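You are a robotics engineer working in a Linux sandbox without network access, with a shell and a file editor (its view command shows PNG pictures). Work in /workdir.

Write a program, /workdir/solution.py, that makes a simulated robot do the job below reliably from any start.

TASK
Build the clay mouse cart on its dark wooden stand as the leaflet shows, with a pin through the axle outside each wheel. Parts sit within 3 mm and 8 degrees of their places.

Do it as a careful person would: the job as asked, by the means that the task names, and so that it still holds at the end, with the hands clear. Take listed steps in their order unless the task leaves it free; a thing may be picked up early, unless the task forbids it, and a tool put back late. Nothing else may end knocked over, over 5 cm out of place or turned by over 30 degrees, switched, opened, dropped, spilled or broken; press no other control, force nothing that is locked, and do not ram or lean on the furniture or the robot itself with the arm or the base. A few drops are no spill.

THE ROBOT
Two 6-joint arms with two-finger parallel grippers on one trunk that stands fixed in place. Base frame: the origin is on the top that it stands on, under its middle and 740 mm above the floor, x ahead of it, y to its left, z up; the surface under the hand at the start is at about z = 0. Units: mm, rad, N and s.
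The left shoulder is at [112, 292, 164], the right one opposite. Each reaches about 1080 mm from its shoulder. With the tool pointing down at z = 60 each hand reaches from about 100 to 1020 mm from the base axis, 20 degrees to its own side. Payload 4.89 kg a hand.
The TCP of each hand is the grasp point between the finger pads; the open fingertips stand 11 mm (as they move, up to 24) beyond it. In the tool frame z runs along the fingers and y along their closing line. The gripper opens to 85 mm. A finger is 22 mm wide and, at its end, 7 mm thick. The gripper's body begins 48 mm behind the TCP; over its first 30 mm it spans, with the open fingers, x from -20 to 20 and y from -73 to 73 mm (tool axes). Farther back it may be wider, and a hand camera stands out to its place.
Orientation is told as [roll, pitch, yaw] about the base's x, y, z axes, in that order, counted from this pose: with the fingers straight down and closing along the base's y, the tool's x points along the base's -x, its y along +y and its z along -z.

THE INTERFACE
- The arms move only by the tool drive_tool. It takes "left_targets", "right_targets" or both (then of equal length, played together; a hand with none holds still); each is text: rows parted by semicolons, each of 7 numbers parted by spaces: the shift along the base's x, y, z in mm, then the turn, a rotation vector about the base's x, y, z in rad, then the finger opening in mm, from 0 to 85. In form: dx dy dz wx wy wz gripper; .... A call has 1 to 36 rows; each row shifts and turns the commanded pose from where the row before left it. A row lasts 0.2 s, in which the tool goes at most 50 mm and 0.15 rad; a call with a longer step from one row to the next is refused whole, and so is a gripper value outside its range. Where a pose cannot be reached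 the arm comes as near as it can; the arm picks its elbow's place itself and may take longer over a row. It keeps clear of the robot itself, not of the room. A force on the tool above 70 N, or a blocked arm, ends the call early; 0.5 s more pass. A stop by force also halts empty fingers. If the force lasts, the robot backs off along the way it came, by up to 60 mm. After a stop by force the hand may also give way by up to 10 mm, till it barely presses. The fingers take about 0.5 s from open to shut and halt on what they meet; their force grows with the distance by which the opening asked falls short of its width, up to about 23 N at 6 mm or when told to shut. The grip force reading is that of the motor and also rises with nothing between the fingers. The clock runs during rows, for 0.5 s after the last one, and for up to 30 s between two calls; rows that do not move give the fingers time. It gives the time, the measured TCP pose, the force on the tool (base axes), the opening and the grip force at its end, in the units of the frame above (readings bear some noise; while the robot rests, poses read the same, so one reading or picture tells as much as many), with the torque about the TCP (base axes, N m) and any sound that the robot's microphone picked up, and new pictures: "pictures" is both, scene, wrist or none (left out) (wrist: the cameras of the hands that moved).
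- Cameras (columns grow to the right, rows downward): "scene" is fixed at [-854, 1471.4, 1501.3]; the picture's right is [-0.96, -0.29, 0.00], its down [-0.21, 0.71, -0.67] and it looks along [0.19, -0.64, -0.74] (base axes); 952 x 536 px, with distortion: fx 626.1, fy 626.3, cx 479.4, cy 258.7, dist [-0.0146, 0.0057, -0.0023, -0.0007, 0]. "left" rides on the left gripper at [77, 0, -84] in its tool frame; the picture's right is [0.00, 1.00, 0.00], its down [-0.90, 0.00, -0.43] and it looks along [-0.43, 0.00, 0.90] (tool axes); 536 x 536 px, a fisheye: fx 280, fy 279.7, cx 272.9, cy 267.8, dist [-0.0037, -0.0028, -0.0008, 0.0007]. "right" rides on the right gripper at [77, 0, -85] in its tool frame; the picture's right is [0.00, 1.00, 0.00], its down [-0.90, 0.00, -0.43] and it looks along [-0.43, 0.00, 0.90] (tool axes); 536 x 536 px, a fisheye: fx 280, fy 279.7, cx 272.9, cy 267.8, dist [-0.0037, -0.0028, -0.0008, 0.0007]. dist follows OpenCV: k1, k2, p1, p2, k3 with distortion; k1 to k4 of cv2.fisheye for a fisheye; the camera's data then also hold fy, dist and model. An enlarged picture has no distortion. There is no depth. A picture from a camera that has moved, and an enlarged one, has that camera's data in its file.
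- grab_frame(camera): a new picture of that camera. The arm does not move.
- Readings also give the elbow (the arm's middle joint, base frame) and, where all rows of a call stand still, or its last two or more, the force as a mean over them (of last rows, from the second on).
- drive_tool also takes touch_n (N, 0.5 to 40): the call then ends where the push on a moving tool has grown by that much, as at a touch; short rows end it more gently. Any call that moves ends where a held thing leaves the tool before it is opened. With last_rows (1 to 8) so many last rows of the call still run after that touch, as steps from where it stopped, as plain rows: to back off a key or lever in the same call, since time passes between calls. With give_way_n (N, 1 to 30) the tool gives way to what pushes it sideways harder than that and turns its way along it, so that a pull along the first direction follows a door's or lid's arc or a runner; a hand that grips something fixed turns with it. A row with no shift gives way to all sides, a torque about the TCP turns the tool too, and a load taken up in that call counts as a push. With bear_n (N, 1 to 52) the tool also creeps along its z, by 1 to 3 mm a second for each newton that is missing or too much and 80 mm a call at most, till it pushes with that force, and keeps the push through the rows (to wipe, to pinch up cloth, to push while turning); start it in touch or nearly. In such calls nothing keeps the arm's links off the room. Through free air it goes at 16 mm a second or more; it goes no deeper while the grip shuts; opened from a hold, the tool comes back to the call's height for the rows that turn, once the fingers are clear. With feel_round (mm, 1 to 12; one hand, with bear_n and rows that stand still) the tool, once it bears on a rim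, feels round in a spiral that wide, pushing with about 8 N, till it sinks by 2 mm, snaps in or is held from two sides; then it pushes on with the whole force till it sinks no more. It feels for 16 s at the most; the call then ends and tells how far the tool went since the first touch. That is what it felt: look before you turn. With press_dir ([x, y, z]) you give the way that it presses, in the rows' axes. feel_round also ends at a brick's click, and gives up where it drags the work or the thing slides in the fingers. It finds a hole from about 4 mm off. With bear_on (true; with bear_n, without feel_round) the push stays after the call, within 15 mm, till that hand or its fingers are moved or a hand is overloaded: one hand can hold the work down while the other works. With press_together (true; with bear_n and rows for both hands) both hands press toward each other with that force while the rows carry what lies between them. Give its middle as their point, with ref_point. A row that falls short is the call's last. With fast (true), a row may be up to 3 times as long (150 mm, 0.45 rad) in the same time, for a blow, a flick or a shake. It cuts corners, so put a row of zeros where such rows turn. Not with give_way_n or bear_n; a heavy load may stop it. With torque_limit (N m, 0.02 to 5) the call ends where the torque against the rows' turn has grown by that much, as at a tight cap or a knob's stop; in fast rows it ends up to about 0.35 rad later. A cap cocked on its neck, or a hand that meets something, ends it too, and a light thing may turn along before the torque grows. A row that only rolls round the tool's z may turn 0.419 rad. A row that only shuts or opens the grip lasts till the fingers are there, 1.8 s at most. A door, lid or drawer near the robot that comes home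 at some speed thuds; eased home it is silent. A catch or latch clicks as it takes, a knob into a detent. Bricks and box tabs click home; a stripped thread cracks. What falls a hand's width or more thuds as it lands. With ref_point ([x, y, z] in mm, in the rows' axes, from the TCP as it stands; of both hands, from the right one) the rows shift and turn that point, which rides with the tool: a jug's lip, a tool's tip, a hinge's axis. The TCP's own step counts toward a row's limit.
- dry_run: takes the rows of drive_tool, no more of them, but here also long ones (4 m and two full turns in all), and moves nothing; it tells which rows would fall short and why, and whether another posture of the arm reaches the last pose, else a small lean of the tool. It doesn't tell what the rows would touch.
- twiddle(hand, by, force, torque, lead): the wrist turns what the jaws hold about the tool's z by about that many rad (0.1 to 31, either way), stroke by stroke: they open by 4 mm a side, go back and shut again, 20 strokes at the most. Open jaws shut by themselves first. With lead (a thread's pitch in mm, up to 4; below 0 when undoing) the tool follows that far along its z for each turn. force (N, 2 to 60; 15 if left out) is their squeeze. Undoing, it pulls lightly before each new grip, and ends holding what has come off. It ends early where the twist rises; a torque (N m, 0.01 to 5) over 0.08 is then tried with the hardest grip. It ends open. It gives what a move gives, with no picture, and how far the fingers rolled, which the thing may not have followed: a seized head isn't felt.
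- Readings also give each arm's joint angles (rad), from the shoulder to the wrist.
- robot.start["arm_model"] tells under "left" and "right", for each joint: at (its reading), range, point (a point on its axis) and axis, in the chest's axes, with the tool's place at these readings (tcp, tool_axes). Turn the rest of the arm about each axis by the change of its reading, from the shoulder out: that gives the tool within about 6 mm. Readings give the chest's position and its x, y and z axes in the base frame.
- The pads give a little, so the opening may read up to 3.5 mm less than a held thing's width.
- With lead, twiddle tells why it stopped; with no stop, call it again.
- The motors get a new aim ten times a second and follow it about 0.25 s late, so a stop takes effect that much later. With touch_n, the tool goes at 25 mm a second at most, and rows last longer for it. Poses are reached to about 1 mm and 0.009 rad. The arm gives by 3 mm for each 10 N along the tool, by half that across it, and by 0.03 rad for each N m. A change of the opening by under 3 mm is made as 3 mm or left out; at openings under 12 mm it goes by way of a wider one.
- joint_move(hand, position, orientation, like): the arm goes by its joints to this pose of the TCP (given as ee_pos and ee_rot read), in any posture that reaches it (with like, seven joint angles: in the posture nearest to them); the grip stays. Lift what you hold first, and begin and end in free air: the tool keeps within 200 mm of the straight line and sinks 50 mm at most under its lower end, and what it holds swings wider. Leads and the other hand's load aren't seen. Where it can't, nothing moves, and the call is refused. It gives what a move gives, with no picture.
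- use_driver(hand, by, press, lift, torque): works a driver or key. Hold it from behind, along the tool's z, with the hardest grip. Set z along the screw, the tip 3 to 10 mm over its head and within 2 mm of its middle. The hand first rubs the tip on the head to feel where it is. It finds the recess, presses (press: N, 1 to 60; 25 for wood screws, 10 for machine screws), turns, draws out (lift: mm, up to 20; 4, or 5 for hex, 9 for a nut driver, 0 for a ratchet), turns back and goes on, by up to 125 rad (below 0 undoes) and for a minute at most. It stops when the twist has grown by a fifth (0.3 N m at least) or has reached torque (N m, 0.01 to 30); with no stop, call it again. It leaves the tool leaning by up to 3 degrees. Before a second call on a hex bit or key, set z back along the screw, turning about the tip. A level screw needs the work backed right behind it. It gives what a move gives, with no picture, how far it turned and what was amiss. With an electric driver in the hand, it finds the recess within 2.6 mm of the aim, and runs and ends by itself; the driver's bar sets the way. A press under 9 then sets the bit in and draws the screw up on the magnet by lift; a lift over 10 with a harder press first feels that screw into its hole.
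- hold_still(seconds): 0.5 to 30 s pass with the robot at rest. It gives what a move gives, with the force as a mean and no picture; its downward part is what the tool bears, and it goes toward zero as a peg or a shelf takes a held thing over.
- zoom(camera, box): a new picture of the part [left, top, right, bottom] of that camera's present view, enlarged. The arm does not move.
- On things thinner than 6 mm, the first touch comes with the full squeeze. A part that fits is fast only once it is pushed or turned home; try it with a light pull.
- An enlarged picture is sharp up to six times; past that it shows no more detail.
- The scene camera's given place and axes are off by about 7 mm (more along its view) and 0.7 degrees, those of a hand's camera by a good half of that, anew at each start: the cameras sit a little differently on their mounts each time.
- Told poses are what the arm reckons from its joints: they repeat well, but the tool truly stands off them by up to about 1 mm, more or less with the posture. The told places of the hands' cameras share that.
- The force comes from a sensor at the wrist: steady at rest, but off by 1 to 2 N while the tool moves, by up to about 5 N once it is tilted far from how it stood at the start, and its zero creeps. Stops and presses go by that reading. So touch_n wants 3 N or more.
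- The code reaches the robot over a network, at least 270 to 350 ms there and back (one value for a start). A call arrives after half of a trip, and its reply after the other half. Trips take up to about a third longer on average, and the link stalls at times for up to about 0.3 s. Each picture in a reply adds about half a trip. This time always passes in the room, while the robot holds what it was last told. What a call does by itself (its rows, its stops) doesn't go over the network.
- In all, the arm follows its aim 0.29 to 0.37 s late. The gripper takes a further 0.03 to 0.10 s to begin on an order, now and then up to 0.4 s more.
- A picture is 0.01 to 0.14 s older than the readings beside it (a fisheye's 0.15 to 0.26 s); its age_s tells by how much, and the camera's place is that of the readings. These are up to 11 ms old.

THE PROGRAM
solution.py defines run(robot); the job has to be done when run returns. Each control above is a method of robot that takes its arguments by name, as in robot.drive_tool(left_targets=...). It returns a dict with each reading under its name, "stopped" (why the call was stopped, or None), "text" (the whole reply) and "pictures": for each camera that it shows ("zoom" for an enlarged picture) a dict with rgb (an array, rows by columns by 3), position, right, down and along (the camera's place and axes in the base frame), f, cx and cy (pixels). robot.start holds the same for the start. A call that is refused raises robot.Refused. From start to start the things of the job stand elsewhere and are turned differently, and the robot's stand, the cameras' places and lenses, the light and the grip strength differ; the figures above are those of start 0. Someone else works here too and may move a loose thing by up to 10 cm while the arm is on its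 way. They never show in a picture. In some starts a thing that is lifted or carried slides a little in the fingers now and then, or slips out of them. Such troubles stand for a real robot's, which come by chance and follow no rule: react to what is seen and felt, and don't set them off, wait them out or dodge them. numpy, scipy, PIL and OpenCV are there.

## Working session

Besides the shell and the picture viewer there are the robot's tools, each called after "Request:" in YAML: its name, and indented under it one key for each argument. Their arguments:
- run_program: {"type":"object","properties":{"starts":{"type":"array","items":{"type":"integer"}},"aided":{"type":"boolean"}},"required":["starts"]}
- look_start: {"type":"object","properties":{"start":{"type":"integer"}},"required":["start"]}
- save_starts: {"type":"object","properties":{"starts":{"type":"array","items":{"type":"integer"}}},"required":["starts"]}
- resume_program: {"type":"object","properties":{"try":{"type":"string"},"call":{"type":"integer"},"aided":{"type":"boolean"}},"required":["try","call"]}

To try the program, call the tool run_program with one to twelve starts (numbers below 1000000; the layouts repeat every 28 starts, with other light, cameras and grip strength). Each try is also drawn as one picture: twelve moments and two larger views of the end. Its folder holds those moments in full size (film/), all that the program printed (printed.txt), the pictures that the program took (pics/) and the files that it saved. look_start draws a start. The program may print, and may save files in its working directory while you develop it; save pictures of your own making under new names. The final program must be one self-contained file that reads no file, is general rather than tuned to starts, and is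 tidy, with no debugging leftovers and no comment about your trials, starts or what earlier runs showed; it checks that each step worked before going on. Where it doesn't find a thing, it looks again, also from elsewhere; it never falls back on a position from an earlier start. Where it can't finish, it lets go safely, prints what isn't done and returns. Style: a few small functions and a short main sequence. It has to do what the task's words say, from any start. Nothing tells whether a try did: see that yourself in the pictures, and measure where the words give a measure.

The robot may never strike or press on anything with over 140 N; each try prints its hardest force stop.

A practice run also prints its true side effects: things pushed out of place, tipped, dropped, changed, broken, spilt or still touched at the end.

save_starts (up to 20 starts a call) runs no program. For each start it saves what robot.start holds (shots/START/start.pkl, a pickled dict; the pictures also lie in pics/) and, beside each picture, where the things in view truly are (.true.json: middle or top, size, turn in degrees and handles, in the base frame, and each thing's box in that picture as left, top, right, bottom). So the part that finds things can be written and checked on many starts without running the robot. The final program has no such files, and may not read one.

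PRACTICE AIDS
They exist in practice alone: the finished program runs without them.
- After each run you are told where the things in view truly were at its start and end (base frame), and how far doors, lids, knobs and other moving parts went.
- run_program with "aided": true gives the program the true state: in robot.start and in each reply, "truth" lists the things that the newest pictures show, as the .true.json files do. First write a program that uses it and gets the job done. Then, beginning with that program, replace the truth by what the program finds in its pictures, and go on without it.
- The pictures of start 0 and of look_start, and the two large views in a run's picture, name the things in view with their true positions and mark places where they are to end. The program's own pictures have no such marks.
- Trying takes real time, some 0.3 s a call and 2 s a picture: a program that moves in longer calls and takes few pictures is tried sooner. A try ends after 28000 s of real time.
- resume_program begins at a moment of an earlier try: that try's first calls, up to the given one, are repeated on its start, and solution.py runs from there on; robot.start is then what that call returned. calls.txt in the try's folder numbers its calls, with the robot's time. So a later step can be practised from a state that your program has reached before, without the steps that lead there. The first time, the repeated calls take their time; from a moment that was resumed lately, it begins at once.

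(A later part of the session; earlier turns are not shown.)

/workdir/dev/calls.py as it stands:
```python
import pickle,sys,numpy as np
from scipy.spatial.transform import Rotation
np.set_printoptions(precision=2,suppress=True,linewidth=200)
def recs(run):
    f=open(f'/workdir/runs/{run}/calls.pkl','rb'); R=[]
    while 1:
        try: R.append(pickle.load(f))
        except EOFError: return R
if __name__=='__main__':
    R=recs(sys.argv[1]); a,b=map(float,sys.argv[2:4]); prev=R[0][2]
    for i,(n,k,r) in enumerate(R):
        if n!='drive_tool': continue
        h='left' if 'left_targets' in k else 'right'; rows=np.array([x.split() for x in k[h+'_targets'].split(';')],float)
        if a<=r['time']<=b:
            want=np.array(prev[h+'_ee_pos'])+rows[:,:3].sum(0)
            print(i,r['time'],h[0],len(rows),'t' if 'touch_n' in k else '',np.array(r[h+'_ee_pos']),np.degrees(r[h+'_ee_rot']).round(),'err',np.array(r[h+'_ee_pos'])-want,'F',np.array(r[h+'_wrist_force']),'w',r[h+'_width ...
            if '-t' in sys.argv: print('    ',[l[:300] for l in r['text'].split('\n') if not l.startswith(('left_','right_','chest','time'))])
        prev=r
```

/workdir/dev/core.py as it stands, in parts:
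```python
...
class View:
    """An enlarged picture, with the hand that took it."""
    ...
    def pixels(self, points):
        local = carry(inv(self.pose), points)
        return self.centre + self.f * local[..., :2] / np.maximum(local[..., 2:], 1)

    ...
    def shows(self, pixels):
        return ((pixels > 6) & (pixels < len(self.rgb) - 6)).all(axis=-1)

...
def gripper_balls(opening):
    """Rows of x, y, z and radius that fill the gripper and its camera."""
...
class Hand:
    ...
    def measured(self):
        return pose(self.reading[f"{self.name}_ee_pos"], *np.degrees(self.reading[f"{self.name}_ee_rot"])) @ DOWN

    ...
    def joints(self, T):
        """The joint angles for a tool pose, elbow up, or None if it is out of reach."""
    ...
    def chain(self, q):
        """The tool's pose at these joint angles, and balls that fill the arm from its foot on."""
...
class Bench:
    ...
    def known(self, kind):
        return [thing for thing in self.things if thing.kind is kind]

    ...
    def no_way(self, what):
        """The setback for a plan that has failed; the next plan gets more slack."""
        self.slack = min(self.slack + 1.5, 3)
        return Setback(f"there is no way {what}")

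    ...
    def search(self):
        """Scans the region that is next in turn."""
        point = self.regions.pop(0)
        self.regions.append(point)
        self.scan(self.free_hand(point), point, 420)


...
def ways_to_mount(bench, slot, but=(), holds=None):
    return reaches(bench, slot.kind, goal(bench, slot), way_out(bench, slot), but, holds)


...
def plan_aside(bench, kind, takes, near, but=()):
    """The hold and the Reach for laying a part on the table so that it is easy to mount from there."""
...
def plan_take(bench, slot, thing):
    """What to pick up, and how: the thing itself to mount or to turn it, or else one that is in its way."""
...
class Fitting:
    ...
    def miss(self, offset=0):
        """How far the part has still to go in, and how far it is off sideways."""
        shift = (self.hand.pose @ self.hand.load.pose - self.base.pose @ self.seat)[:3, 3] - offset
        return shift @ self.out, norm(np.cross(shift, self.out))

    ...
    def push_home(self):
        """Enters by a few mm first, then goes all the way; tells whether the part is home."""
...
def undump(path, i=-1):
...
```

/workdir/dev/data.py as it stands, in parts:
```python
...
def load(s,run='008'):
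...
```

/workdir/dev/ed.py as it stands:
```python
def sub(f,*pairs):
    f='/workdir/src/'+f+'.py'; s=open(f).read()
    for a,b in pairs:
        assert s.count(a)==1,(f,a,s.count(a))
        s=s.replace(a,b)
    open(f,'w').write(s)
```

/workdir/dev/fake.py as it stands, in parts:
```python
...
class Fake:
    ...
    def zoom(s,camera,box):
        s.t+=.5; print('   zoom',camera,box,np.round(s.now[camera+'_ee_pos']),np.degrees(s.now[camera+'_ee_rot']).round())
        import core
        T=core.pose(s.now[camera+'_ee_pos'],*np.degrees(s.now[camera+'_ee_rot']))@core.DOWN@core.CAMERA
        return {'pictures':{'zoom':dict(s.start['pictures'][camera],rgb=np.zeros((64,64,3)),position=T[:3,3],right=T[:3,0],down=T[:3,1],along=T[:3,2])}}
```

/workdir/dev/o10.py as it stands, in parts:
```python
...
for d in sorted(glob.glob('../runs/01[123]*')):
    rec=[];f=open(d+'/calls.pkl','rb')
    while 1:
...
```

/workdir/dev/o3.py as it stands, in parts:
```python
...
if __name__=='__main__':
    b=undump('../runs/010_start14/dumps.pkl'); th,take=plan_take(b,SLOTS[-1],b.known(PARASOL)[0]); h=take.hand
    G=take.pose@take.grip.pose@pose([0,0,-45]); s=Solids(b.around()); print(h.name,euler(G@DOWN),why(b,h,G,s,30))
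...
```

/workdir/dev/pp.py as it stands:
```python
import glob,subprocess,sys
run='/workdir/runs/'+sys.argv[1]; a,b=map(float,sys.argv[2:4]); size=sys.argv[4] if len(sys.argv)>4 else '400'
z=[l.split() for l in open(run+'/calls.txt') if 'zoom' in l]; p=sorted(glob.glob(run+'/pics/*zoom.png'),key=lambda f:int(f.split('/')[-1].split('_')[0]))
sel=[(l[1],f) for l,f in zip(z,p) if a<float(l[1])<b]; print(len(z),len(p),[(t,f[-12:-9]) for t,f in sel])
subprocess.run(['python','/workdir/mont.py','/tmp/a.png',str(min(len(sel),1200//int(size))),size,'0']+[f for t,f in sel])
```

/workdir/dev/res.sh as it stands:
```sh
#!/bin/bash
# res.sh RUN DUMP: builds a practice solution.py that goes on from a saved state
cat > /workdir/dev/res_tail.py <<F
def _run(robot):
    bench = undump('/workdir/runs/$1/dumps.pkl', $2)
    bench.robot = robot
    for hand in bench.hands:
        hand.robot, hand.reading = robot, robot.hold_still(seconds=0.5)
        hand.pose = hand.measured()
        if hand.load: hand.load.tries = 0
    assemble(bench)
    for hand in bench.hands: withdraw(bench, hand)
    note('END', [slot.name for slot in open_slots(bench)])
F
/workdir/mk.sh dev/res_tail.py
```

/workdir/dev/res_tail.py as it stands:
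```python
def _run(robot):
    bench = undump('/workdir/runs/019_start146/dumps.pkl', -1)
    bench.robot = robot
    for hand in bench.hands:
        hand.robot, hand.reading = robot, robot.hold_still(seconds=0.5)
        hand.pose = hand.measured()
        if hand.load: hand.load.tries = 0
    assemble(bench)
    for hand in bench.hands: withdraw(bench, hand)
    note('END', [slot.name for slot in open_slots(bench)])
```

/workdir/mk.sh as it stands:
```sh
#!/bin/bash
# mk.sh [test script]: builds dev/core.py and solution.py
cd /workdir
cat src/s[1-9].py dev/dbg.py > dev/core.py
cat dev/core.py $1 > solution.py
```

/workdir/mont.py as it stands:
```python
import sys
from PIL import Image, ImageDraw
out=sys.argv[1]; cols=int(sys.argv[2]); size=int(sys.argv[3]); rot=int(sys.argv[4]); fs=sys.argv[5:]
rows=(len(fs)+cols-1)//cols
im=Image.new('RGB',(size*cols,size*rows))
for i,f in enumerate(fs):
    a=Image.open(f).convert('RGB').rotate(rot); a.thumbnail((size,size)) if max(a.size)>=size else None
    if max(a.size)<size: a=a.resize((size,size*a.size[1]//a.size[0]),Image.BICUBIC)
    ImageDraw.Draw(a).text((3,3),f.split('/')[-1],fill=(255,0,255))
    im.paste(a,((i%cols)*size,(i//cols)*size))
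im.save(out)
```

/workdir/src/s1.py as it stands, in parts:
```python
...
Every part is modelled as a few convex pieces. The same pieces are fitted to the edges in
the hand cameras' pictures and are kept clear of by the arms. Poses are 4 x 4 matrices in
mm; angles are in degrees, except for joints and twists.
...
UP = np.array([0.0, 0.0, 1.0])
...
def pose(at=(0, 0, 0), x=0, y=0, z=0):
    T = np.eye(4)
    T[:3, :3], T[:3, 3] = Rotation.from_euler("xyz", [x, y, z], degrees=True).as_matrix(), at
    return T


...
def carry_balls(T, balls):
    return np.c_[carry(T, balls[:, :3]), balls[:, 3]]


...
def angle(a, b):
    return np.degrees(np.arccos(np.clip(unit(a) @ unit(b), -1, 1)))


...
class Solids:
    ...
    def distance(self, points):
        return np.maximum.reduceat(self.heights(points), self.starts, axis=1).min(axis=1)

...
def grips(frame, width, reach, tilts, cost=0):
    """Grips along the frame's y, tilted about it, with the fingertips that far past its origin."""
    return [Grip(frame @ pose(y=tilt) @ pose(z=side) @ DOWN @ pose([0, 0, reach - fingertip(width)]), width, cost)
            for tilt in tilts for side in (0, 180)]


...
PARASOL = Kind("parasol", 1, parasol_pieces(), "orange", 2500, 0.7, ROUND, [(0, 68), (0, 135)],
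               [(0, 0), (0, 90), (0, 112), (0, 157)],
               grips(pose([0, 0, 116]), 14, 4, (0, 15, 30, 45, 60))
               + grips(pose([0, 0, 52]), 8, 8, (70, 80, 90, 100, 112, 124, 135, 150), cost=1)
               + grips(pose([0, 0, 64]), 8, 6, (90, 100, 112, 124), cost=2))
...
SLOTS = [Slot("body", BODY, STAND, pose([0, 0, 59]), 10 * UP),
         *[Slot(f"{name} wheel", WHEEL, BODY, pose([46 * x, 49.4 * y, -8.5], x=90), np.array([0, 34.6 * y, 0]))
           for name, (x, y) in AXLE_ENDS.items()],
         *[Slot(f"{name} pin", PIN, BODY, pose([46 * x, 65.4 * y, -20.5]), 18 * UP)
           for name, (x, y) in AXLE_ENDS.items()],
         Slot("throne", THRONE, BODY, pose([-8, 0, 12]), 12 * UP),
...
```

```bash
cd /workdir && python - <<'E'
import sys
sys.path.insert(0,'dev')
from ed import sub
sub('s6',('''    def push_home(self):
        """Enters by a few mm first, then goes all the way; tells whether the part is home."""
''','''    def push_home(self, offset):
        """Enters by a few mm first, then goes all the way; tells whether the part is home."""
'''),('''            left, aside = self.miss()
            if left < 1.4 or aside > 2 or not free:''','''            left, aside = min(self.miss(), self.miss(offset), key=lambda miss: miss[1])
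            if left < 1.4 or aside > 2.5 or not free:'''),("if self.push_home():","if self.push_home(nudge * unsure):"))
E
./mk.sh; grep -nE '^(pick|mount|aside|SETB)|weight|width|track (wheel|pin|throne|parasol).* by \[ *-?([2-9]|[0-9][0-9])\.|track (wheel|pin|throne|parasol).* by \[ *-?[0-9.]+ +-?([2-9]|[0-9][0-9])\.' runs/019_start160/log.txt | cut -c1-120 | head -90
```

```text
70:pick body left [283.5 386.1  44.1  -0.1  30.  -81.4] 56 76 124.4
73:  width 56.0 [-0.7 -0.8 -0.3]
74:  weight [-0.1  0.  -0.3]
75:  weight [ 0.  -0.1  0.2]
78:mount body [401.2 116.8  76.   -0.4  30.5 172.9] 76 5.0 148.3
117:pick wheel left [405.8 -44.7  82.4  -0.2  -4.6   0.1] 14 34 202.5
120:  width 14.1 [-0.5 -0.2  0.4]
121:  weight [-0.1  0.  -0.6]
122:  weight [-0.4  0.4 -0.5]
125:mount rear left wheel [455.   60.4  94.1   0.    0.7  -7.1] 20 4.5 226.0
160:pick wheel left [304.2 -44.8  82.6   0.1  -0.   -0. ] 14 34 274.9
163:  width 14.1 [-0.2  0.6  0.6]
164:  weight [-0.3 -0.1 -0.7]
165:  weight [-0.1  0.3 -0.5]
168:mount front left wheel [363.8  71.4  94.5  -0.4   0.4  -6.8] 20 4.6 294.4
228:pick wheel left [413.3 265.2  82.4  -0.2   5.5   0.5] 14 34 355.6
231:  width 14.1 [0.1 0.2 0.2]
232:  weight [ 0.2 -0.2 -0.5]
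233:  weight [ 0.   0.1 -0.3]
236:mount rear right wheel [467.2 158.9  94.   -0.3   0.1  -7.5] 20 4.5 374.8
267:pick wheel left [317.2 265.   80.4   0.1  18.6   0.2] 14 34 421.3
270:  width 14.1 [ 0.3 -0.1  0.2]
271:  weight [-0.2  0.4  0.4]
272:  weight [-0.2  0.   0.2]
275:mount front right wheel [376.4 170.7  95.1  -0.3   0.5  -7.3] 20 4.6 439.6
318:pick pin left [497.9 -39.8  81.8   0.1   0.2  44.5] 12.6 32.6 495.3
321:  width 12.5 [-0.2  0.3  0.4]
322:  weight [-0.3 -0.1 -0.2]
323:  weight [-0.2  0.5 -0.2]
326:mount rear left pin [452.6  44.  109.2   0.8  -0.3  82.7] 32.6 1.4 515.8
381:pick pin left [497.6 -94.3  82.5   0.    0.   20. ] 12.6 32.6 567.8
384:  width 12.8 [-0.1  0.1  0.7]
385:  weight [-0.3 -0.5 -0.8]
386:  weight [ 0.3  0.1 -0.6]
389:mount front left pin [361.   56.  109.9  -0.5  -0.3  82.7] 32.6 1.4 590.6
435:pick pin left [497.8 260.7  82.7  -0.1   0.1 -22.7] 12.6 32.6 644.7
438:  width 12.8 [0.3 0.1 0.7]
439:  weight [-0.1  0.  -0.2]
440:  weight [-0.2  0.3  0. ]
443:mount rear right pin [469.3 175.  109.1  -0.5  -0.7 -97.3] 32.6 1.4 665.4
495:pick pin left [497.9 315.6  83.    0.7   0.3  88.3] 12.6 32.6 720.9
498:  width 12.8 [ 0.  -0.1  0.1]
499:  weight [ 0.1 -0.2 -0.1]
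500:  weight [ 0.3  0.6 -0.6]
503:mount front right pin [377.8 186.4 110.    0.3   0.4 -97.3] 32.6 1.4 743.5
550:pick throne left [281.6 -94.4  68.6   0.3  -0.4 -11.1] 8 28 803.3
553:  width 8.0 [-0.9  0.6  1.5]
554:  weight [ 0.1 -0.2 -0.5]
555:  weight [-0.2 -0.2 -0.5]
558:mount throne [444.  113.5 130.4  -0.2  -1.3 -97.3] 28 3.7 821.4
608:pick parasol right [ 595.5 -177.8   62.1    4.6  -54.9    0.7] 8 28 894.6
611:  width 7.7 [-0.8 -1.2  3.6]
612:  weight [ 0.9 -0.2 -0.8]
613:  weight [ 0.3  0.1 -0.7]
616:mount parasol [472.9  92.6 128.7  -0.9  79.7 -98.2] 20 6.4 919.9
628:SETBACK the body has moved [0, ('None', 939.1), ('None', 868.6)]
647:mount parasol [472.5  92.8 128.7  -1.4  79.2 -98.7] 20 9.4 945.0
677:  track pin [472.2 172.7  41.4  -4.3  -5.7  19.8] by [ 3.79 -0.66 -0.4 ] 0.85
```

```bash
cd /workdir && ls runs/019_start160/ runs/019_start160/film; python dev/calls.py 019_start160 868 925 | cut -c1-220; python dev/pp.py 019_start160 870 922 300
```

```text
runs/019_start160/:
calls.pkl
calls.txt
dumps.pkl
film
film.png
log.txt
pics
printed.txt
solution.py

runs/019_start160/film:
00_0s.png
01_30s.png
02_80s.png
03_130s.png
04_165s.png
05_251s.png
06_320s.png
07_447s.png
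08_561s.png
09_694s.png
10_956s.png
11_1014s.png
401 868.6 l 13  [400.  620.2 329.6] [0. 0. 0.] err [-0.08  0.27 -0.39] F [ 0.  -0.5  0.3] w 85.1  
402 872.3 r 13  [ 557.2 -134.1  242.7] [ 8. 17. 92.] err [0.21 0.33 0.27] F [-0.1 -0.3 -0.8] w 85.1  
404 876.4 r 13  [ 423.2 -268.5  265.7] [-2. -3.  0.] err [ 0.25  0.09 -0.17] F [ 0.3 -0.2  0.2] w 85.1  
406 880.5 r 13  [ 497.4 -275.7  280.5] [ 2.  4. 90.] err [-0.05 -0.6  -0.46] F [-0.5  0.1 -0.5] w 85.1  
408 886.4 r 13  [ 587.5 -221.6  208.6] [ 6. -2.  1.] err [-0.16 -0.04  0.35] F [-0.2 -0.4  0.1] w 85.1  
410 890.5 r 13  [ 602.5 -149.4  210.4] [  0.  -4. -90.] err [0.38 0.17 0.12] F [-0.4 -0.7 -0.2] w 85.1  
412 894.6 r 13  [ 536.6 -154.2  191. ] [-3. -9. -0.] err [ 0.11 -0.09 -0.04] F [-0.1 -0.7  0.3] w 85.1  
414 903.4 r 1  [ 536.7 -154.2  190.9] [-3. -9. -0.] err [ 0.1  0.  -0.1] F [-0.2 -0.8  0.6] w 28.2  
415 905.8 r 7  [ 558.2 -181.7  163. ] [  5. -55.   1.] err [-0.44  0.01  0.07] F [-0.8 -1.4  3.4] w 28.2  
416 910.0 r 4 t [ 558.9 -181.7   88.1] [  4. -55.   1.] err [0.02 0.12 0.19] F [-1.2 -1.4  3.9] w 28.2  
418 913.5 r 10 t [ 595.9 -176.9   63. ] [  5. -55.   1.] err [0.26 0.6  0.06] F [-0.7 -1.3  3.5] w 28.2  
420 915.3 r 1  [ 595.8 -177.    63. ] [  5. -55.   1.] err [-0.1 -0.1  0. ] F [-0.8 -1.2  3.6] w 7.7  
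421 917.1 r 4  [ 595.8 -176.9   72.6] [  5. -55.   1.] err [ 0.   0.1 -0.4] F [-0.3 -1.6  2.4] w 7.7  
422 919.9 r 9  [ 596.4 -177.1  102.4] [  5. -55.   1.] err [ 0.77 -0.15 -0.09] F [-0.9 -1.3  2.5] w 7.7  
189 189 [('872.6', '449'), ('876.7', '451'), ('880.8', '453'), ('886.7', '455'), ('890.8', '457'), ('894.9', '459'), ('910.3', '464'), ('913.8', '466'), ('920.2', '470')]
```

View /tmp/a.png

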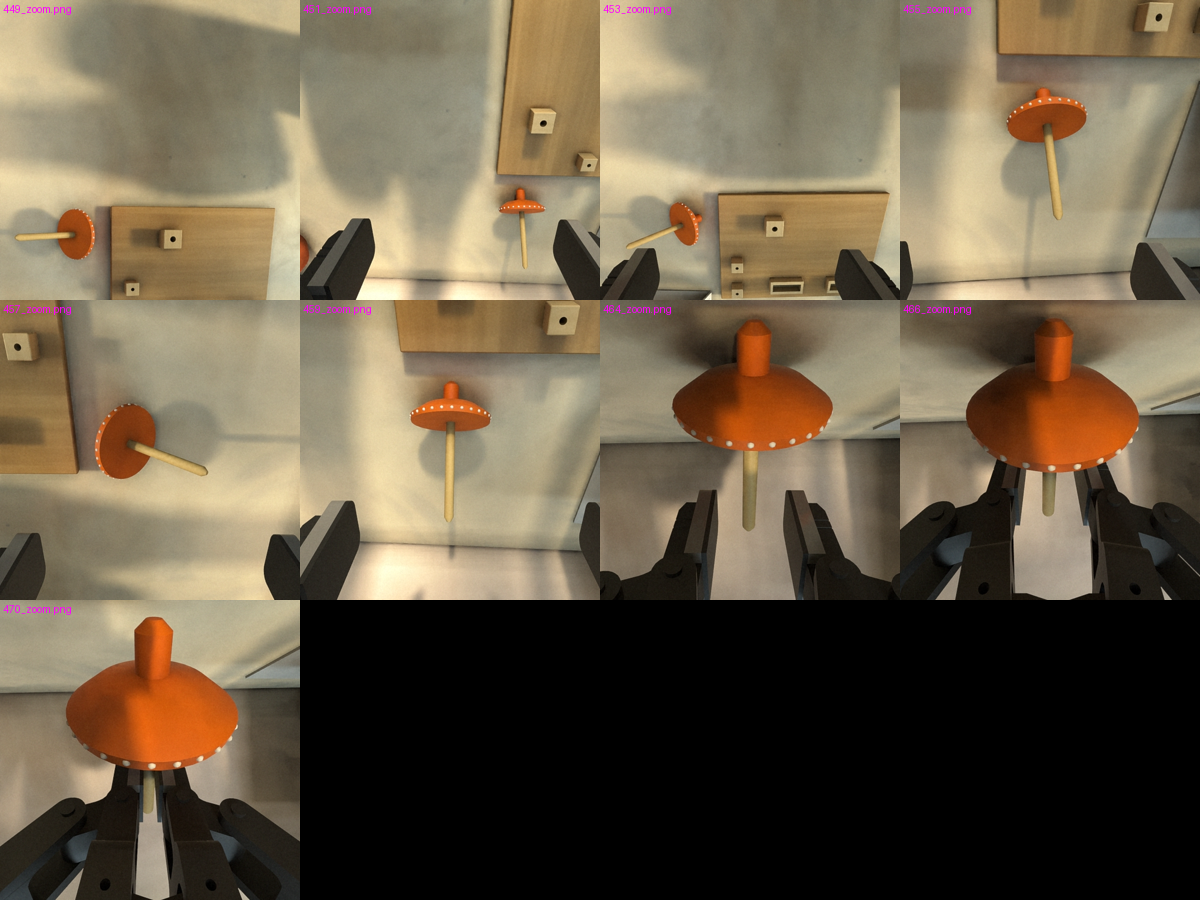

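```bash
cd /workdir/dev && cat > ortho.py <<'E'
from o3 import *
import glob,json,sys
run='../runs/'+sys.argv[1]; x0,x1,y0,y1=map(float,sys.argv[2:6]); z=float(sys.argv[6]); times=list(map(float,sys.argv[7:]))
b=undump(run+'/dumps.pkl')
zl=[l.split() for l in open(run+'/calls.txt') if 'zoom' in l]; p=sorted(glob.glob(run+'/pics/*zoom.png'),key=lambda f:int(f.split('/')[-1].split('_')[0]))
f=open(run+'/calls.pkl','rb'); calls=[]
try:
    while True: calls.append(pickle.load(f))
except EOFError: pass
zc=[c for c in calls if c[0]=='zoom']
G=np.stack([*np.meshgrid(np.arange(x1,x0,-1.),np.arange(y1,y0,-1.),indexing='ij')],-1); G=np.concatenate([G,np.full(G.shape[:2]+(1,),z)],-1)
out=[]
for l,fn,c in zip(zl,p,zc):
    t=float(l[1])
    if not any(a<=t<=e for a,e in zip(times[::2],times[1::2])): continue
    h=b.left if c[1]['camera']=='left' else b.right
    pic=dict(c[2]['pictures']['zoom'],rgb=cv2.imread(fn)); v=View(pic,h); px=np.float32(v.pixels(G))
    cov=v.shows(px).mean()
    if cov<0.25: continue
    im=cv2.remap(pic['rgb'],px[...,0],px[...,1],cv2.INTER_LINEAR)
    for gx in range(int(x0)//50*50,int(x1),50): im[int(x1-gx)%im.shape[0],::4]=(255,0,0)
    for gy in range(int(y0)//50*50,int(y1),50): im[::4,int(y1-gy)%im.shape[1]]=(255,0,0)
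    cv2.putText(im,f'{t:.0f}{h.name[0]}',(3,14),0,0.5,(255,0,255),1); out.append(im)
n=max(1,1300//out[0].shape[1]); print(len(out)); out=out[:3*n]
while len(out)%n: out.append(0*out[0])
cv2.imwrite('/tmp/a.png',np.vstack([np.hstack(out[i:i+n]) for i in range(0,len(out),n)]))
E
python ortho.py 019_start160 220 560 -260 60 12 160 200 775 803 870 895 938 1020; grep -E "^(pick|mount)" ../runs/019_start160/log.txt | awk '{print $1,$2,$NF}' | tr '\n' ';'
```

```text
14
pick body 124.4;mount body 148.3;pick wheel 202.5;mount rear 226.0;pick wheel 274.9;mount front 294.4;pick wheel 355.6;mount rear 374.8;pick wheel 421.3;mount front 439.6;pick pin 495.3;mount rear 515.8;pick pin 567.8;mount front 590.6;pick pin 644.7;mount rear 665.4;pick pin 720.9;mount front 743.5;pick throne 803.3;mount throne 821.4;pick parasol 894.6;mount parasol 919.9;mount parasol 945.0;
```

View /tmp/a.png

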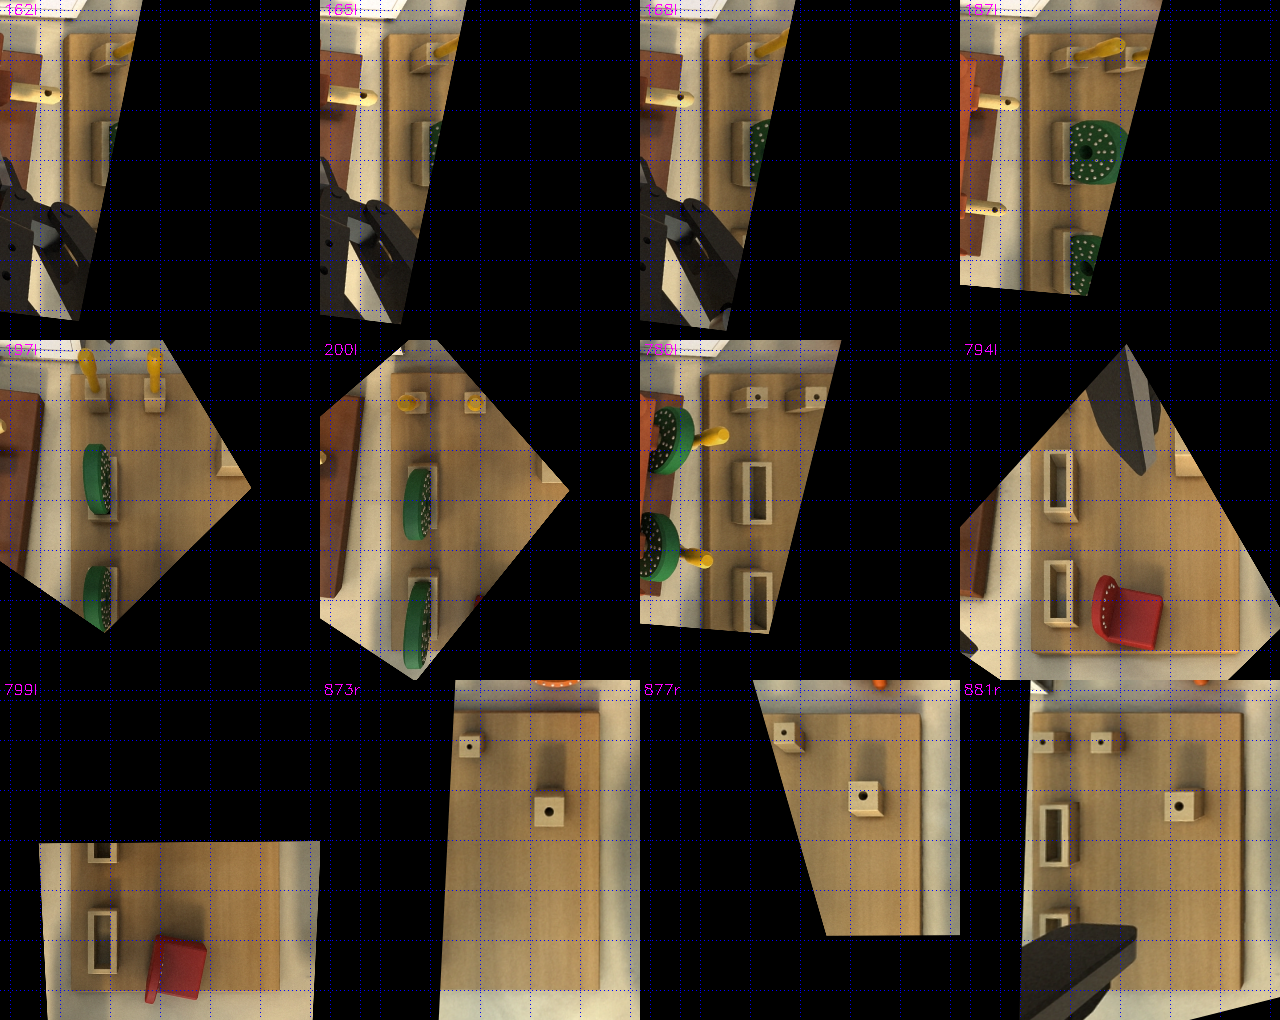

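```bash
cd /workdir/dev && sed -i 's/if cov<0.25/if cov<0.08/' ortho.py && python ortho.py 019_start160 220 560 -260 60 12 886 895 938 1020; cd ..; python - <<'E'
import json,glob
for s in range(0,28):
    fs=glob.glob(f'shots/{s}/pics/*.true.json'); T={}
    for f in fs:
        for t in json.load(open(f))['things']:
            if t['name'] in('parasol board','orange parasol'): T[t['name']]=t
    b,p=T.get('parasol board'),T.get('orange parasol')
    print(s, b and (b['centre'],b['size'],b['yaw'],b['foot_top_z']), p and (p['centre'],p['tilt']))
E
```

```text
9
0 ([388.0, -115.0, 17.0], [210.0, 280.0, 34.0], -90.0, [0.0, 34.0]) ([460.0, -343.0, 46.0], 135)
1 ([338.0, -65.0, 17.0], [210.0, 280.0, 34.0], -90.0, [0.0, 34.0]) ([336.0, -56.0, 36.0], 70)
2 ([314.0, -63.0, 17.0], [210.0, 280.0, 34.0], -93.0, [0.0, 34.0]) ([526.0, -112.0, 46.0], 135)
3 ([386.0, -117.0, 17.0], [210.0, 280.0, 34.0], -94.0, [0.0, 34.0]) ([305.0, -301.0, 46.0], 135)
4 ([338.0, -65.0, 17.0], [210.0, 280.0, 34.0], -90.0, [0.0, 34.0]) ([516.0, -98.0, 46.0], 135)
5 ([338.0, -65.0, 17.0], [210.0, 280.0, 34.0], -90.0, [0.0, 34.0]) ([490.0, -78.0, 55.0], 150)
6 ([333.0, -66.0, 17.0], [210.0, 280.0, 34.0], -96.0, [0.0, 34.0]) ([403.0, -282.0, 46.0], 135)
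7 ([338.0, -65.0, 17.0], [210.0, 280.0, 34.0], -90.0, [0.0, 34.0]) ([338.0, -250.0, 46.0], 135)
8 ([338.0, -65.0, 17.0], [210.0, 280.0, 34.0], -90.0, [0.0, 34.0]) ([446.0, -199.0, 46.0], 135)
9 ([338.0, -66.0, 17.0], [210.0, 280.0, 34.0], -90.0, [0.0, 34.0]) ([455.0, -79.0, 28.0], 78)
10 ([338.0, -65.0, 17.0], [210.0, 280.0, 34.0], -90.0, [0.0, 34.0]) ([637.0, -159.0, 46.0], 135)
11 ([388.0, -115.0, 17.0], [210.0, 280.0, 34.0], -90.0, [0.0, 34.0]) ([631.0, -336.0, 46.0], 135)
12 ([388.0, -115.0, 17.0], [210.0, 280.0, 34.0], -90.0, [0.0, 34.0]) ([586.0, -406.0, 46.0], 135)
13 ([338.0, -65.0, 17.0], [210.0, 280.0, 34.0], -90.0, [0.0, 34.0]) ([505.0, -73.0, 45.0], 118)
14 ([338.0, -65.0, 17.0], [210.0, 280.0, 34.0], -90.0, [0.0, 34.0]) ([618.0, -191.0, 46.0], 135)
15 ([288.0, -65.0, 17.0], [210.0, 280.0, 34.0], -90.0, [0.0, 34.0]) ([427.0, -91.0, 29.0], 77)
16 ([338.0, -65.0, 17.0], [210.0, 280.0, 34.0], -90.0, [0.0, 34.0]) ([273.0, -378.0, 46.0], 135)
17 ([330.0, -64.0, 17.0], [210.0, 280.0, 34.0], -90.0, [0.0, 34.0]) ([387.0, -53.0, 58.0], 134)
18 ([345.0, -63.0, 17.0], [210.0, 280.0, 34.0], -87.0, [0.0, 34.0]) ([353.0, -57.0, 56.0], 115)
19 ([338.0, -65.0, 17.0], [210.0, 280.0, 34.0], -90.0, [0.0, 34.0]) ([400.0, -349.0, 46.0], 135)
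20 ([388.0, -115.0, 17.0], [210.0, 280.0, 34.0], -90.0, [0.0, 34.0]) ([601.0, -177.0, 46.0], 135)
21 ([388.0, -115.0, 17.0], [210.0, 280.0, 34.0], -90.0, [0.0, 34.0]) ([384.0, -318.0, 46.0], 135)
22 ([338.0, -65.0, 17.0], [210.0, 280.0, 34.0], -90.0, [0.0, 34.0]) ([300.0, -37.0, 58.0], 135)
23 ([388.0, -115.0, 17.0], [210.0, 280.0, 34.0], -90.0, [0.0, 34.0]) ([330.0, -155.0, 58.0], 135)
24 ([338.0, -65.0, 17.0], [210.0, 280.0, 34.0], -90.0, [0.0, 34.0]) ([288.0, -153.0, 58.0], 135)
25 ([330.0, -64.0, 17.0], [210.0, 280.0, 34.0], -91.0, [0.0, 34.0]) ([546.0, -276.0, 46.0], 135)
26 ([338.0, -67.0, 17.0], [210.0, 280.0, 34.0], -92.0, [0.0, 34.0]) ([303.0, -52.0, 58.0], 135)
27 ([388.0, -115.0, 17.0], [210.0, 280.0, 34.0], -90.0, [0.0, 34.0]) ([469.0, -159.0, 42.0], 80)
```

View /tmp/a.png

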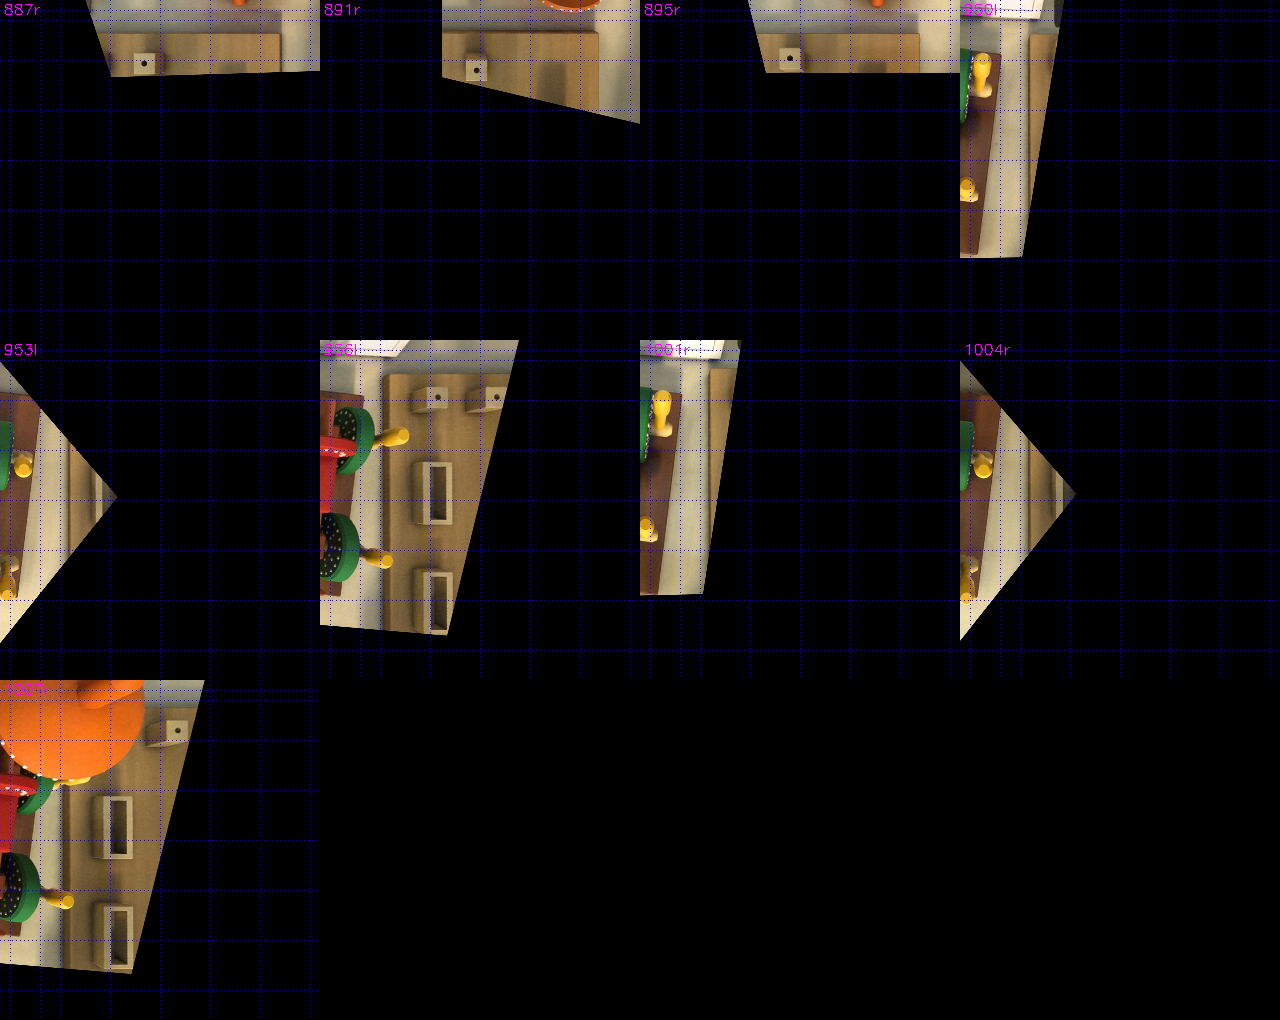

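```bash
cd /workdir && python dev/calls.py 019_start160 955 1004 | cut -c1-150; cd dev; cat > /tmp/q.py <<'E'
import sys; sys.path.insert(0,'/workdir/dev')
from o3 import *
b=undump('/workdir/runs/019_start160/dumps.pkl',0); h=b.right
f=open('/workdir/runs/019_start160/calls.pkl','rb'); calls=[]
try:
    while True: calls.append(pickle.load(f))
except EOFError: pass
for n,k,r in calls:
    if n=='drive_tool' and 'right_targets' in k and 960<r['time']<1002:
        h.reading=r; T=h.measured(); q=h.joints(T); arm=h.chain(q)[1][5:]; g=carry_balls(T,gripper_balls(20)); 
        i=(arm[:,2]-arm[:,3]).argmin(); j=(g[:,2]-g[:,3]).argmin()
        print(round(r['time']),arm[i],g[j],q, np.array(r['right_joint angles']) if 'right_joint angles' in r else '')
print([ (r[1][:3,3]) for r in b.racks])
E
python /tmp/q.py
```

```text
439 955.6 l 8  [479.3 200.9 221.7] [-12.   9.  -2.] err [ 0.29 -0.37  0.07] F [ 0.1 -0.1 -0.1] w 85.1  
441 964.9 l 13  [399.8 619.8 329.4] [ 0. -0. -0.] err [-0.54 -0.21 -0.81] F [-0.2 -0.2 -0.1] w 85.1  
442 970.4 r 22  [472.  93. 201.] [ -2.  79. -99.] err [-0.85  0.07  0.12] F [ 1.4 -1.3 -0.8] w 7.7  
445 975.1 r 12 t [473.1  92.7 154.1] [  -2.   80. -100.] err [1.03 0.65 0.35] F [ 1.  -0.9 -0.6] w 7.7  
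448 978.5 r 6 t [472.2  91.7 153. ] [ -2.  80. -99.] err [-0.11 -0.36 -0.55] F [ 0.8 -0.9 -1.4] w 7.7  
451 982.2 r 7 t [472.2  91.6 145. ] [ -2.  80. -99.] err [ 0.03 -0.09  0.56] F [ 0.5 -0.8 -1.1] w 7.7  
454 987.2 r 12 t [471.9  92.2 129.5] [ -2.  80. -99.] err [-0.25  0.62  0.18] F [ 0.6 -0.8 -1.2] w 7.7  
456 989.2 r 1  [471.9  92.2 129.4] [ -2.  80. -99.] err [ 0.   0.  -0.1] F [ 0.7 -0.9 -0.8] w 20.5  
457 991.4 r 6  [466.8  47.9 137.1] [ -2.  80. -99.] err [ 0.58 -0.39 -0.36] F [ 0.6 -0.7 -0.7] w 20.5  
458 999.3 r 33  [402.8  71.8 232.9] [ 6. -2.  0.] err [-0.35 -0.01 -0.09] F [-0.5 -0.9 -0.2] w 20.5  
459 1000.9 r 1  [402.8  71.7 232.8] [ 6. -2.  0.] err [ 0.  -0.1 -0.1] F [-0.6 -1.   0. ] w 85.1  
461 1004.0 r 8  [534.2 118.5 218.5] [12. 11. 47.] err [0.02 0.42 0.11] F [-0.4  0.  -1.9] w 85.1  
970 [ 455.2  -296.34  153.77   46.  ] [458.49 -12.19 178.3   25.  ] [ 0.34  0.62  2.08  3.88  2.64 -2.79] [0.34 0.62 0.   2.08 3.88 0.5  2.79]
975 [ 455.53 -295.87  104.34   46.  ] [458.32 -12.16 130.65  25.  ] [ 0.34  0.75  2.07  4.01  2.63 -2.82] [0.34 0.75 0.   2.07 4.01 0.51 2.81]
978 [ 455.58 -297.52  103.59   46.  ] [458.48 -13.3  129.55  25.  ] [ 0.34  0.75  2.07  4.    2.65 -2.8 ] [0.34 0.75 0.   2.07 4.01 0.5  2.81]
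982 [ 455.54 -297.63   95.6    46.  ] [458.48 -13.4  121.55  25.  ] [ 0.34  0.77  2.07  4.02  2.65 -2.8 ] [0.34 0.77 0.   2.07 4.02 0.5  2.81]
987 [ 455.55 -296.98   80.06   46.  ] [458.18 -12.8  106.05  25.  ] [ 0.34  0.81  2.06  4.05  2.65 -2.81] [0.34 0.81 0.   2.06 4.05 0.5  2.81]
989 [ 455.55 -296.98   79.96   46.  ] [458.18 -12.8  105.95  25.  ] [ 0.34  0.81  2.06  4.05  2.65 -2.81] [0.34 0.81 0.   2.06 4.05 0.5  2.81]
991 [ 429.02 -343.66   90.93   46.  ] [453.08 -57.1  113.65  25.  ] [ 0.24  0.75  2.17  4.03  2.73 -2.72] [0.24 0.76 0.   2.17 4.03 0.41 2.72]
999 [ -30.27 -315.62  164.     52.  ] [396.09  60.78 210.59   3.5 ] [ 0.71  0.2   1.67  1.96  1.63 -0.71] [0.71 0.2  0.   1.67 1.96 1.51 0.71]
1001 [ -30.19 -315.55  164.     52.  ] [396.08  60.73 210.47   3.5 ] [ 0.71  0.2   1.67  1.97  1.63 -0.71] [0.71 0.2  0.   1.67 1.97 1.51 0.71]
[array([409.15, -44.79,   0.  ]), array([304.26, -44.71,   0.  ]), array([409.35, 265.02,   0.  ]), array([303.97, 265.01,   0.  ]), array([497.76, -39.91,   0.  ]), array([497.7 , -94.22,   0.  ]), array([497.73, 260.69,   0.  ]), array([497.42, 315.32,   0.  ])]
```

View /workdir/runs/019_start160/film/10_956s.png

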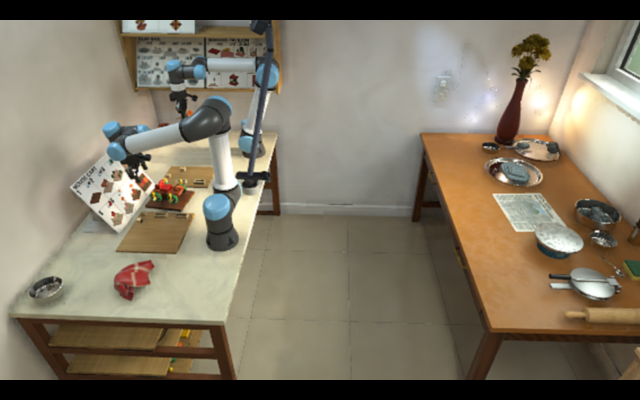

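```bash
cd /workdir/dev && cat > low.py <<'E'
from o3 import *
import glob,sys
for run in sorted(sum((glob.glob(f'../runs/{a}_*') for a in sys.argv[1:]),[])):
    b=undump(run+'/dumps.pkl'); f=open(run+'/calls.pkl','rb'); calls=[]
    try:
        while True: calls.append(pickle.load(f))
    except EOFError: pass
    rows=[]
    for n,k,r in calls:
        for h in b.hands:
            if n=='drive_tool' and h.name+'_targets' in k:
                h.reading=r; T=h.measured(); q=h.joints(T)
                if q is None: continue
                arm=h.chain(q)[1][13:]; i=(arm[:,2]-arm[:,3]).argmin(); g=carry_balls(T,gripper_balls(20))[-1]
                rows.append((arm[i,2]-arm[i,3],r['time'],h.name,arm[i,:2].round(),round(angle(T[:3,2],-UP)),T[:3,3].round()))
    m=min(rows,key=lambda r:r[0]); print(run[8:],round(m[0]),*m[1:])
E
python low.py 017 019
```

```text
017_start101 174 971.2 left [471. 196.] 31 [542. -79.  61.]
017_start102 156 945.0 left [414. 412.] 69 [379. 189. 132.]
017_start106 67 947.1 left [430. -89.] 90 [430. 153. 127.]
017_start107 115 937.9 left [320.  20.] 44 [ 321. -259.   55.]
017_start110 159 816.8 left [ 210. -228.] 53 [296. -56.  74.]
017_start111 217 133.6 left [341. 378.] 15 [281. 396.  45.]
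017_start85 178 1031.4 left [292.   8.] 30 [ 294. -215.   60.]
017_start86 93 884.5 right [ 290. -387.] 44 [ 499. -225.   34.]
017_start89 127 897.3 right [ 341. -428.] 37 [ 543. -196.   34.]
017_start93 101 1031.6 right [ 422. -237.] 70 [379. 153. 132.]
017_start97 128 869.1 left [384.  44.] 49 [502. -75.  60.]
017_start99 157 900.9 left [444. 379.] 69 [355. 171. 133.]
019_start143 96 917.8 right [ 397. -285.] 71 [424.  97. 149.]
019_start144 61 865.4 left [ 349. -145.] 91 [354.  97. 126.]
019_start146 96 922.2 right [ 422. -248.] 69 [404. 141. 132.]
019_start147 98 1053.9 right [ 460. -170.] 66 [ 305. -327.   60.]
019_start148 138 902.2 right [ 406. -241.] 43 [ 535. -181.   34.]
019_start150 70 961.8 left [438. -87.] 89 [418. 154. 126.]
019_start151 32 941.7 right [ 393. -298.] 80 [402.  88. 130.]
019_start152 134 1082.4 right [ 243. -349.] 44 [ 382. -293.   34.]
019_start154 30 938.8 right [ 415. -277.] 65 [ 611. -190.   59.]
019_start156 33 988.5 right [ 388. -256.] 80 [337. 130. 130.]
019_start159 32 933.5 right [ 387. -244.] 80 [343. 139. 130.]
019_start160 34 989.2 right [ 456. -297.] 80 [472.  92. 129.]
```

```bash
cd /workdir/dev && cat t4.py; ls
```

```text
"""t4.py KIND N SEED: plans (no robot) for a part lying at a random spot of a saved state"""
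from o3 import *
import sys,time,glob
core.note=lambda *a:None
K={k.name:k for k in KINDS}[sys.argv[1]]; rng=np.random.default_rng(int(sys.argv[3]))
runs=[r for r in sorted(glob.glob('../runs/013*')) if r[-2:] not in ('54','57')]
for n in range(int(sys.argv[2])):
    b=undump(rng.choice(runs)+'/dumps.pkl'); b.tried=[]
    for h in b.hands: h.pose=h.home
    i=max(j for j,s in enumerate(SLOTS) if s.kind is K); gone=[occupant(b,s) for s in SLOTS[i:]]; b.things=[t for t in b.things if t not in gone]
    st=b.known(STAND)[0].middle; sol=Solids(b.around()[1:]); brd=Solids([(b.boards,pose())]); base=Solids([(STAND.pieces[:1],b.known(STAND)[0].pose)])
    while 1:
        rest=K.rests[rng.integers(len(K.rests))]; T=pose(np.r_[st[:2]+rng.normal(size=2)*[90,170],0],*rest,rng.uniform(0,360))@pose(-K.middle)
        P=carry(T,K.points); F=P*[1,1,0]+5*UP; on=[(brd.distance(F)<0).mean(),(base.distance(F)<0).mean()]
        if any(0<o<0.8 for o in on): continue
        z=12 if on[0] else 15.5 if on[1] else 0; T=shifted(T,(z+0.3-P[:,2].min())*UP); P=carry(T,K.points)
        if sol.distance(P+UP).min()>0 and 170<P[:,0].mean()<620: break
    th=Thing(K,T); b.things.append(th); out=[]; t0=time.time(); slot=SLOTS[i]; head=f"{(th.middle-st*[1,1,0]).round()} z{z} {rest}"
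    print(head,end=" ",flush=True); head=slot.name
    for it in range(5):
        plan=plan_take(b,slot,th)
        if not plan:
            p=b.slack and plan_shove(b,th)
            if p: th.pose=shifted(th.pose,p[2]-15*unit(p[2])); out.append('shove%.0f'%(norm(p[2])-15))
            elif b.slack==3: out.append('FAIL'); break
            else: b.no_way(''); out.append('-')
            continue
        thing,take=plan; hold=take.hand,take.grip; b.things.remove(thing)
        put=ways_to_mount(b,slot,holds=[hold]).get(hold) if thing.kind is K else None
        if put: out.append('mount%d'%K.grips.index(take.grip)); break
        put=plan_aside(b,thing.kind,{hold:take},thing.middle)[1]; b.slack=0
        if not put: out.append('FAILaside'); break
        thing.pose=put.pose; b.things.append(thing); out.append('aside%d'%thing.kind.grips.index(take.grip))
    print(head,' '.join(out),'%.0fs'%(time.time()-t0),flush=True)
body.pkl
calls.py
cls.py
col.py
core.py
crop.py
data.py
dbg.py
e1.py
e10.py
e11.py
e12.py
e13.py
e14.py
e2.py
e3.py
e4.py
e5.py
e6.py
e7.py
e8.py
e9.py
ed.py
fake.py
k0.py
kin0.py
lib0.py
log.txt
low.py
m_body.py
m_rest.py
moved.py
o.png
o1.py
o10.py
o11.py
o12.py
o13.py
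o14.py
o15.py
o16.py
o17.py
o2.py
o3.py
o4.py
o5.py
o6.py
o7.py
o8.py
o9.py
ortho.py
pp.py
qs.npy
rect.py
rect2.py
replay.py
res.sh
res_tail.py
short.py
show.py
slides.py
sum.sh
t0.py
t0b.py
t1.py
t2.py
t3.py
t4.py
t_collect.py
t_move.py
t_str.py
tri.py
vis0.py
```

```bash
cd /workdir && python - <<'E'
import sys
sys.path.insert(0,'dev')
from ed import sub
sub('s4',('BOARD_TOP = 12\n','BOARD_TOP, RACK_TOP = 12, 34\n'),
('''        return min((solids.distance(balls[:, :3]) - balls[:, 3] - spare).min() + self.slack,
''','''        return min((solids.distance(balls[:, :3]) - balls[:, 3] - spare).min() + self.slack,
                   (arm[5:, 2] - arm[5:, 3]).min() - RACK_TOP - 8,
'''))
E
./mk.sh; cd dev; cat > t5.py <<'E'
"""t5.py RACK_TOP RUN...: plans the parasol offline from where each run found it"""
from o3 import *
import sys,time,glob,re
core.note=lambda *a:None; core.RACK_TOP=float(sys.argv[1])
for run in sorted(sum((glob.glob(f'../runs/{a}_*') for a in sys.argv[2:]),[])):
    b=undump(run+'/dumps.pkl'); b.tried=[]
    for h in b.hands: h.pose=h.home
    e=list(map(float,re.search(r'^plan parasol \[(.*?)\]',open(run+'/log.txt').read(),re.M).group(1).split()))
    th=b.known(PARASOL)[0]; th.pose=pose(e[:3],*e[3:]); out=[]; slot=SLOTS[-1]; K=PARASOL; t0=time.time()
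    for it in range(5):
        plan=plan_take(b,slot,th)
        if not plan:
            if b.slack==3: out.append('FAIL'); break
            b.no_way(''); out.append('-'); continue
        thing,take=plan; hold=take.hand,take.grip; b.things.remove(thing)
        put=ways_to_mount(b,slot,holds=[hold]).get(hold) if thing.kind is K else None
        if put: out.append('mount%d(%.0f+%.0f)'%(K.grips.index(take.grip),take.cost,put.cost)); break
        put=plan_aside(b,thing.kind,{hold:take},thing.middle)[1]; b.slack=0
        if not put: out.append('FAILaside'); break
        thing.pose=put.pose; b.things.append(thing); out.append('aside%d'%thing.kind.grips.index(take.grip))
    print(run[17:],int(run[17:])%28,' '.join(out),flush=True)
E
export OMP_NUM_THREADS=1 OPENBLAS_NUM_THREADS=1; (timeout 560 python t5.py -50 017 019 > /tmp/p0.txt &  timeout 560 python t5.py 34 017 019 > /tmp/p1.txt; wait); paste /tmp/p0.txt /tmp/p1.txt | column -t -s$'\t'
```

```text
bash: column: command not found
```

```bash
paste -d'|' /tmp/p0.txt /tmp/p1.txt
```

```text
101 17 aside15 mount5(2+2)|101 17 aside15 mount5(2+2)
102 18 mount11(2+4)|102 18 mount11(2+4)
106 22 mount14(2+6)|106 22 mount14(2+6)
107 23 mount5(3+2)|107 23 mount5(3+2)
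110 26 mount5(2+2)|110 26 mount5(2+2)
111 27 mount7(1+2)|111 27 mount7(1+2)
85 1 mount7(2+2)|85 1 mount7(2+2)
86 2 aside19 mount7(1+3)|86 2 aside19 mount7(1+3)
89 5 aside15 mount5(2+2)|89 5 aside15 mount5(2+2)
93 9 aside27 mount7(1+3)|93 9 aside27 mount7(1+3)
97 13 mount11(4+4)|97 13 mount11(4+4)
99 15 mount11(2+4)|99 15 mount11(2+4)
143 3 mount11(3+5)|143 3 mount11(3+5)
144 4 mount14(2+5)|144 4 mount14(2+5)
146 6 mount11(3+4)|146 6 mount11(3+4)
147 7 aside18 mount7(2+2)|147 7 aside18 mount7(2+2)
148 8 aside19 mount9(1+4)|148 8 aside19 mount9(1+4)
150 10 mount14(3+6)|150 10 mount14(3+6)
151 11 mount13(3+5)|151 11 aside13 mount7(2+3)
152 12 aside16 mount9(1+4)|152 12 aside16 mount9(1+4)
154 14 mount11(3+5)|154 14 mount14(3+6)
156 16 mount13(3+6)|156 16 mount11(5+5)
159 19 mount13(2+5)|159 19 mount11(4+5)
160 20 mount12(2+7)|160 20 aside14 mount9(2+4)
```

```bash
cd /workdir && sed -i "s/for slot in open_slots(bench)/for slot in unfinished(bench)/" dev/res.sh && dev/res.sh 019_start144 -1
```

```text
(no output)
```

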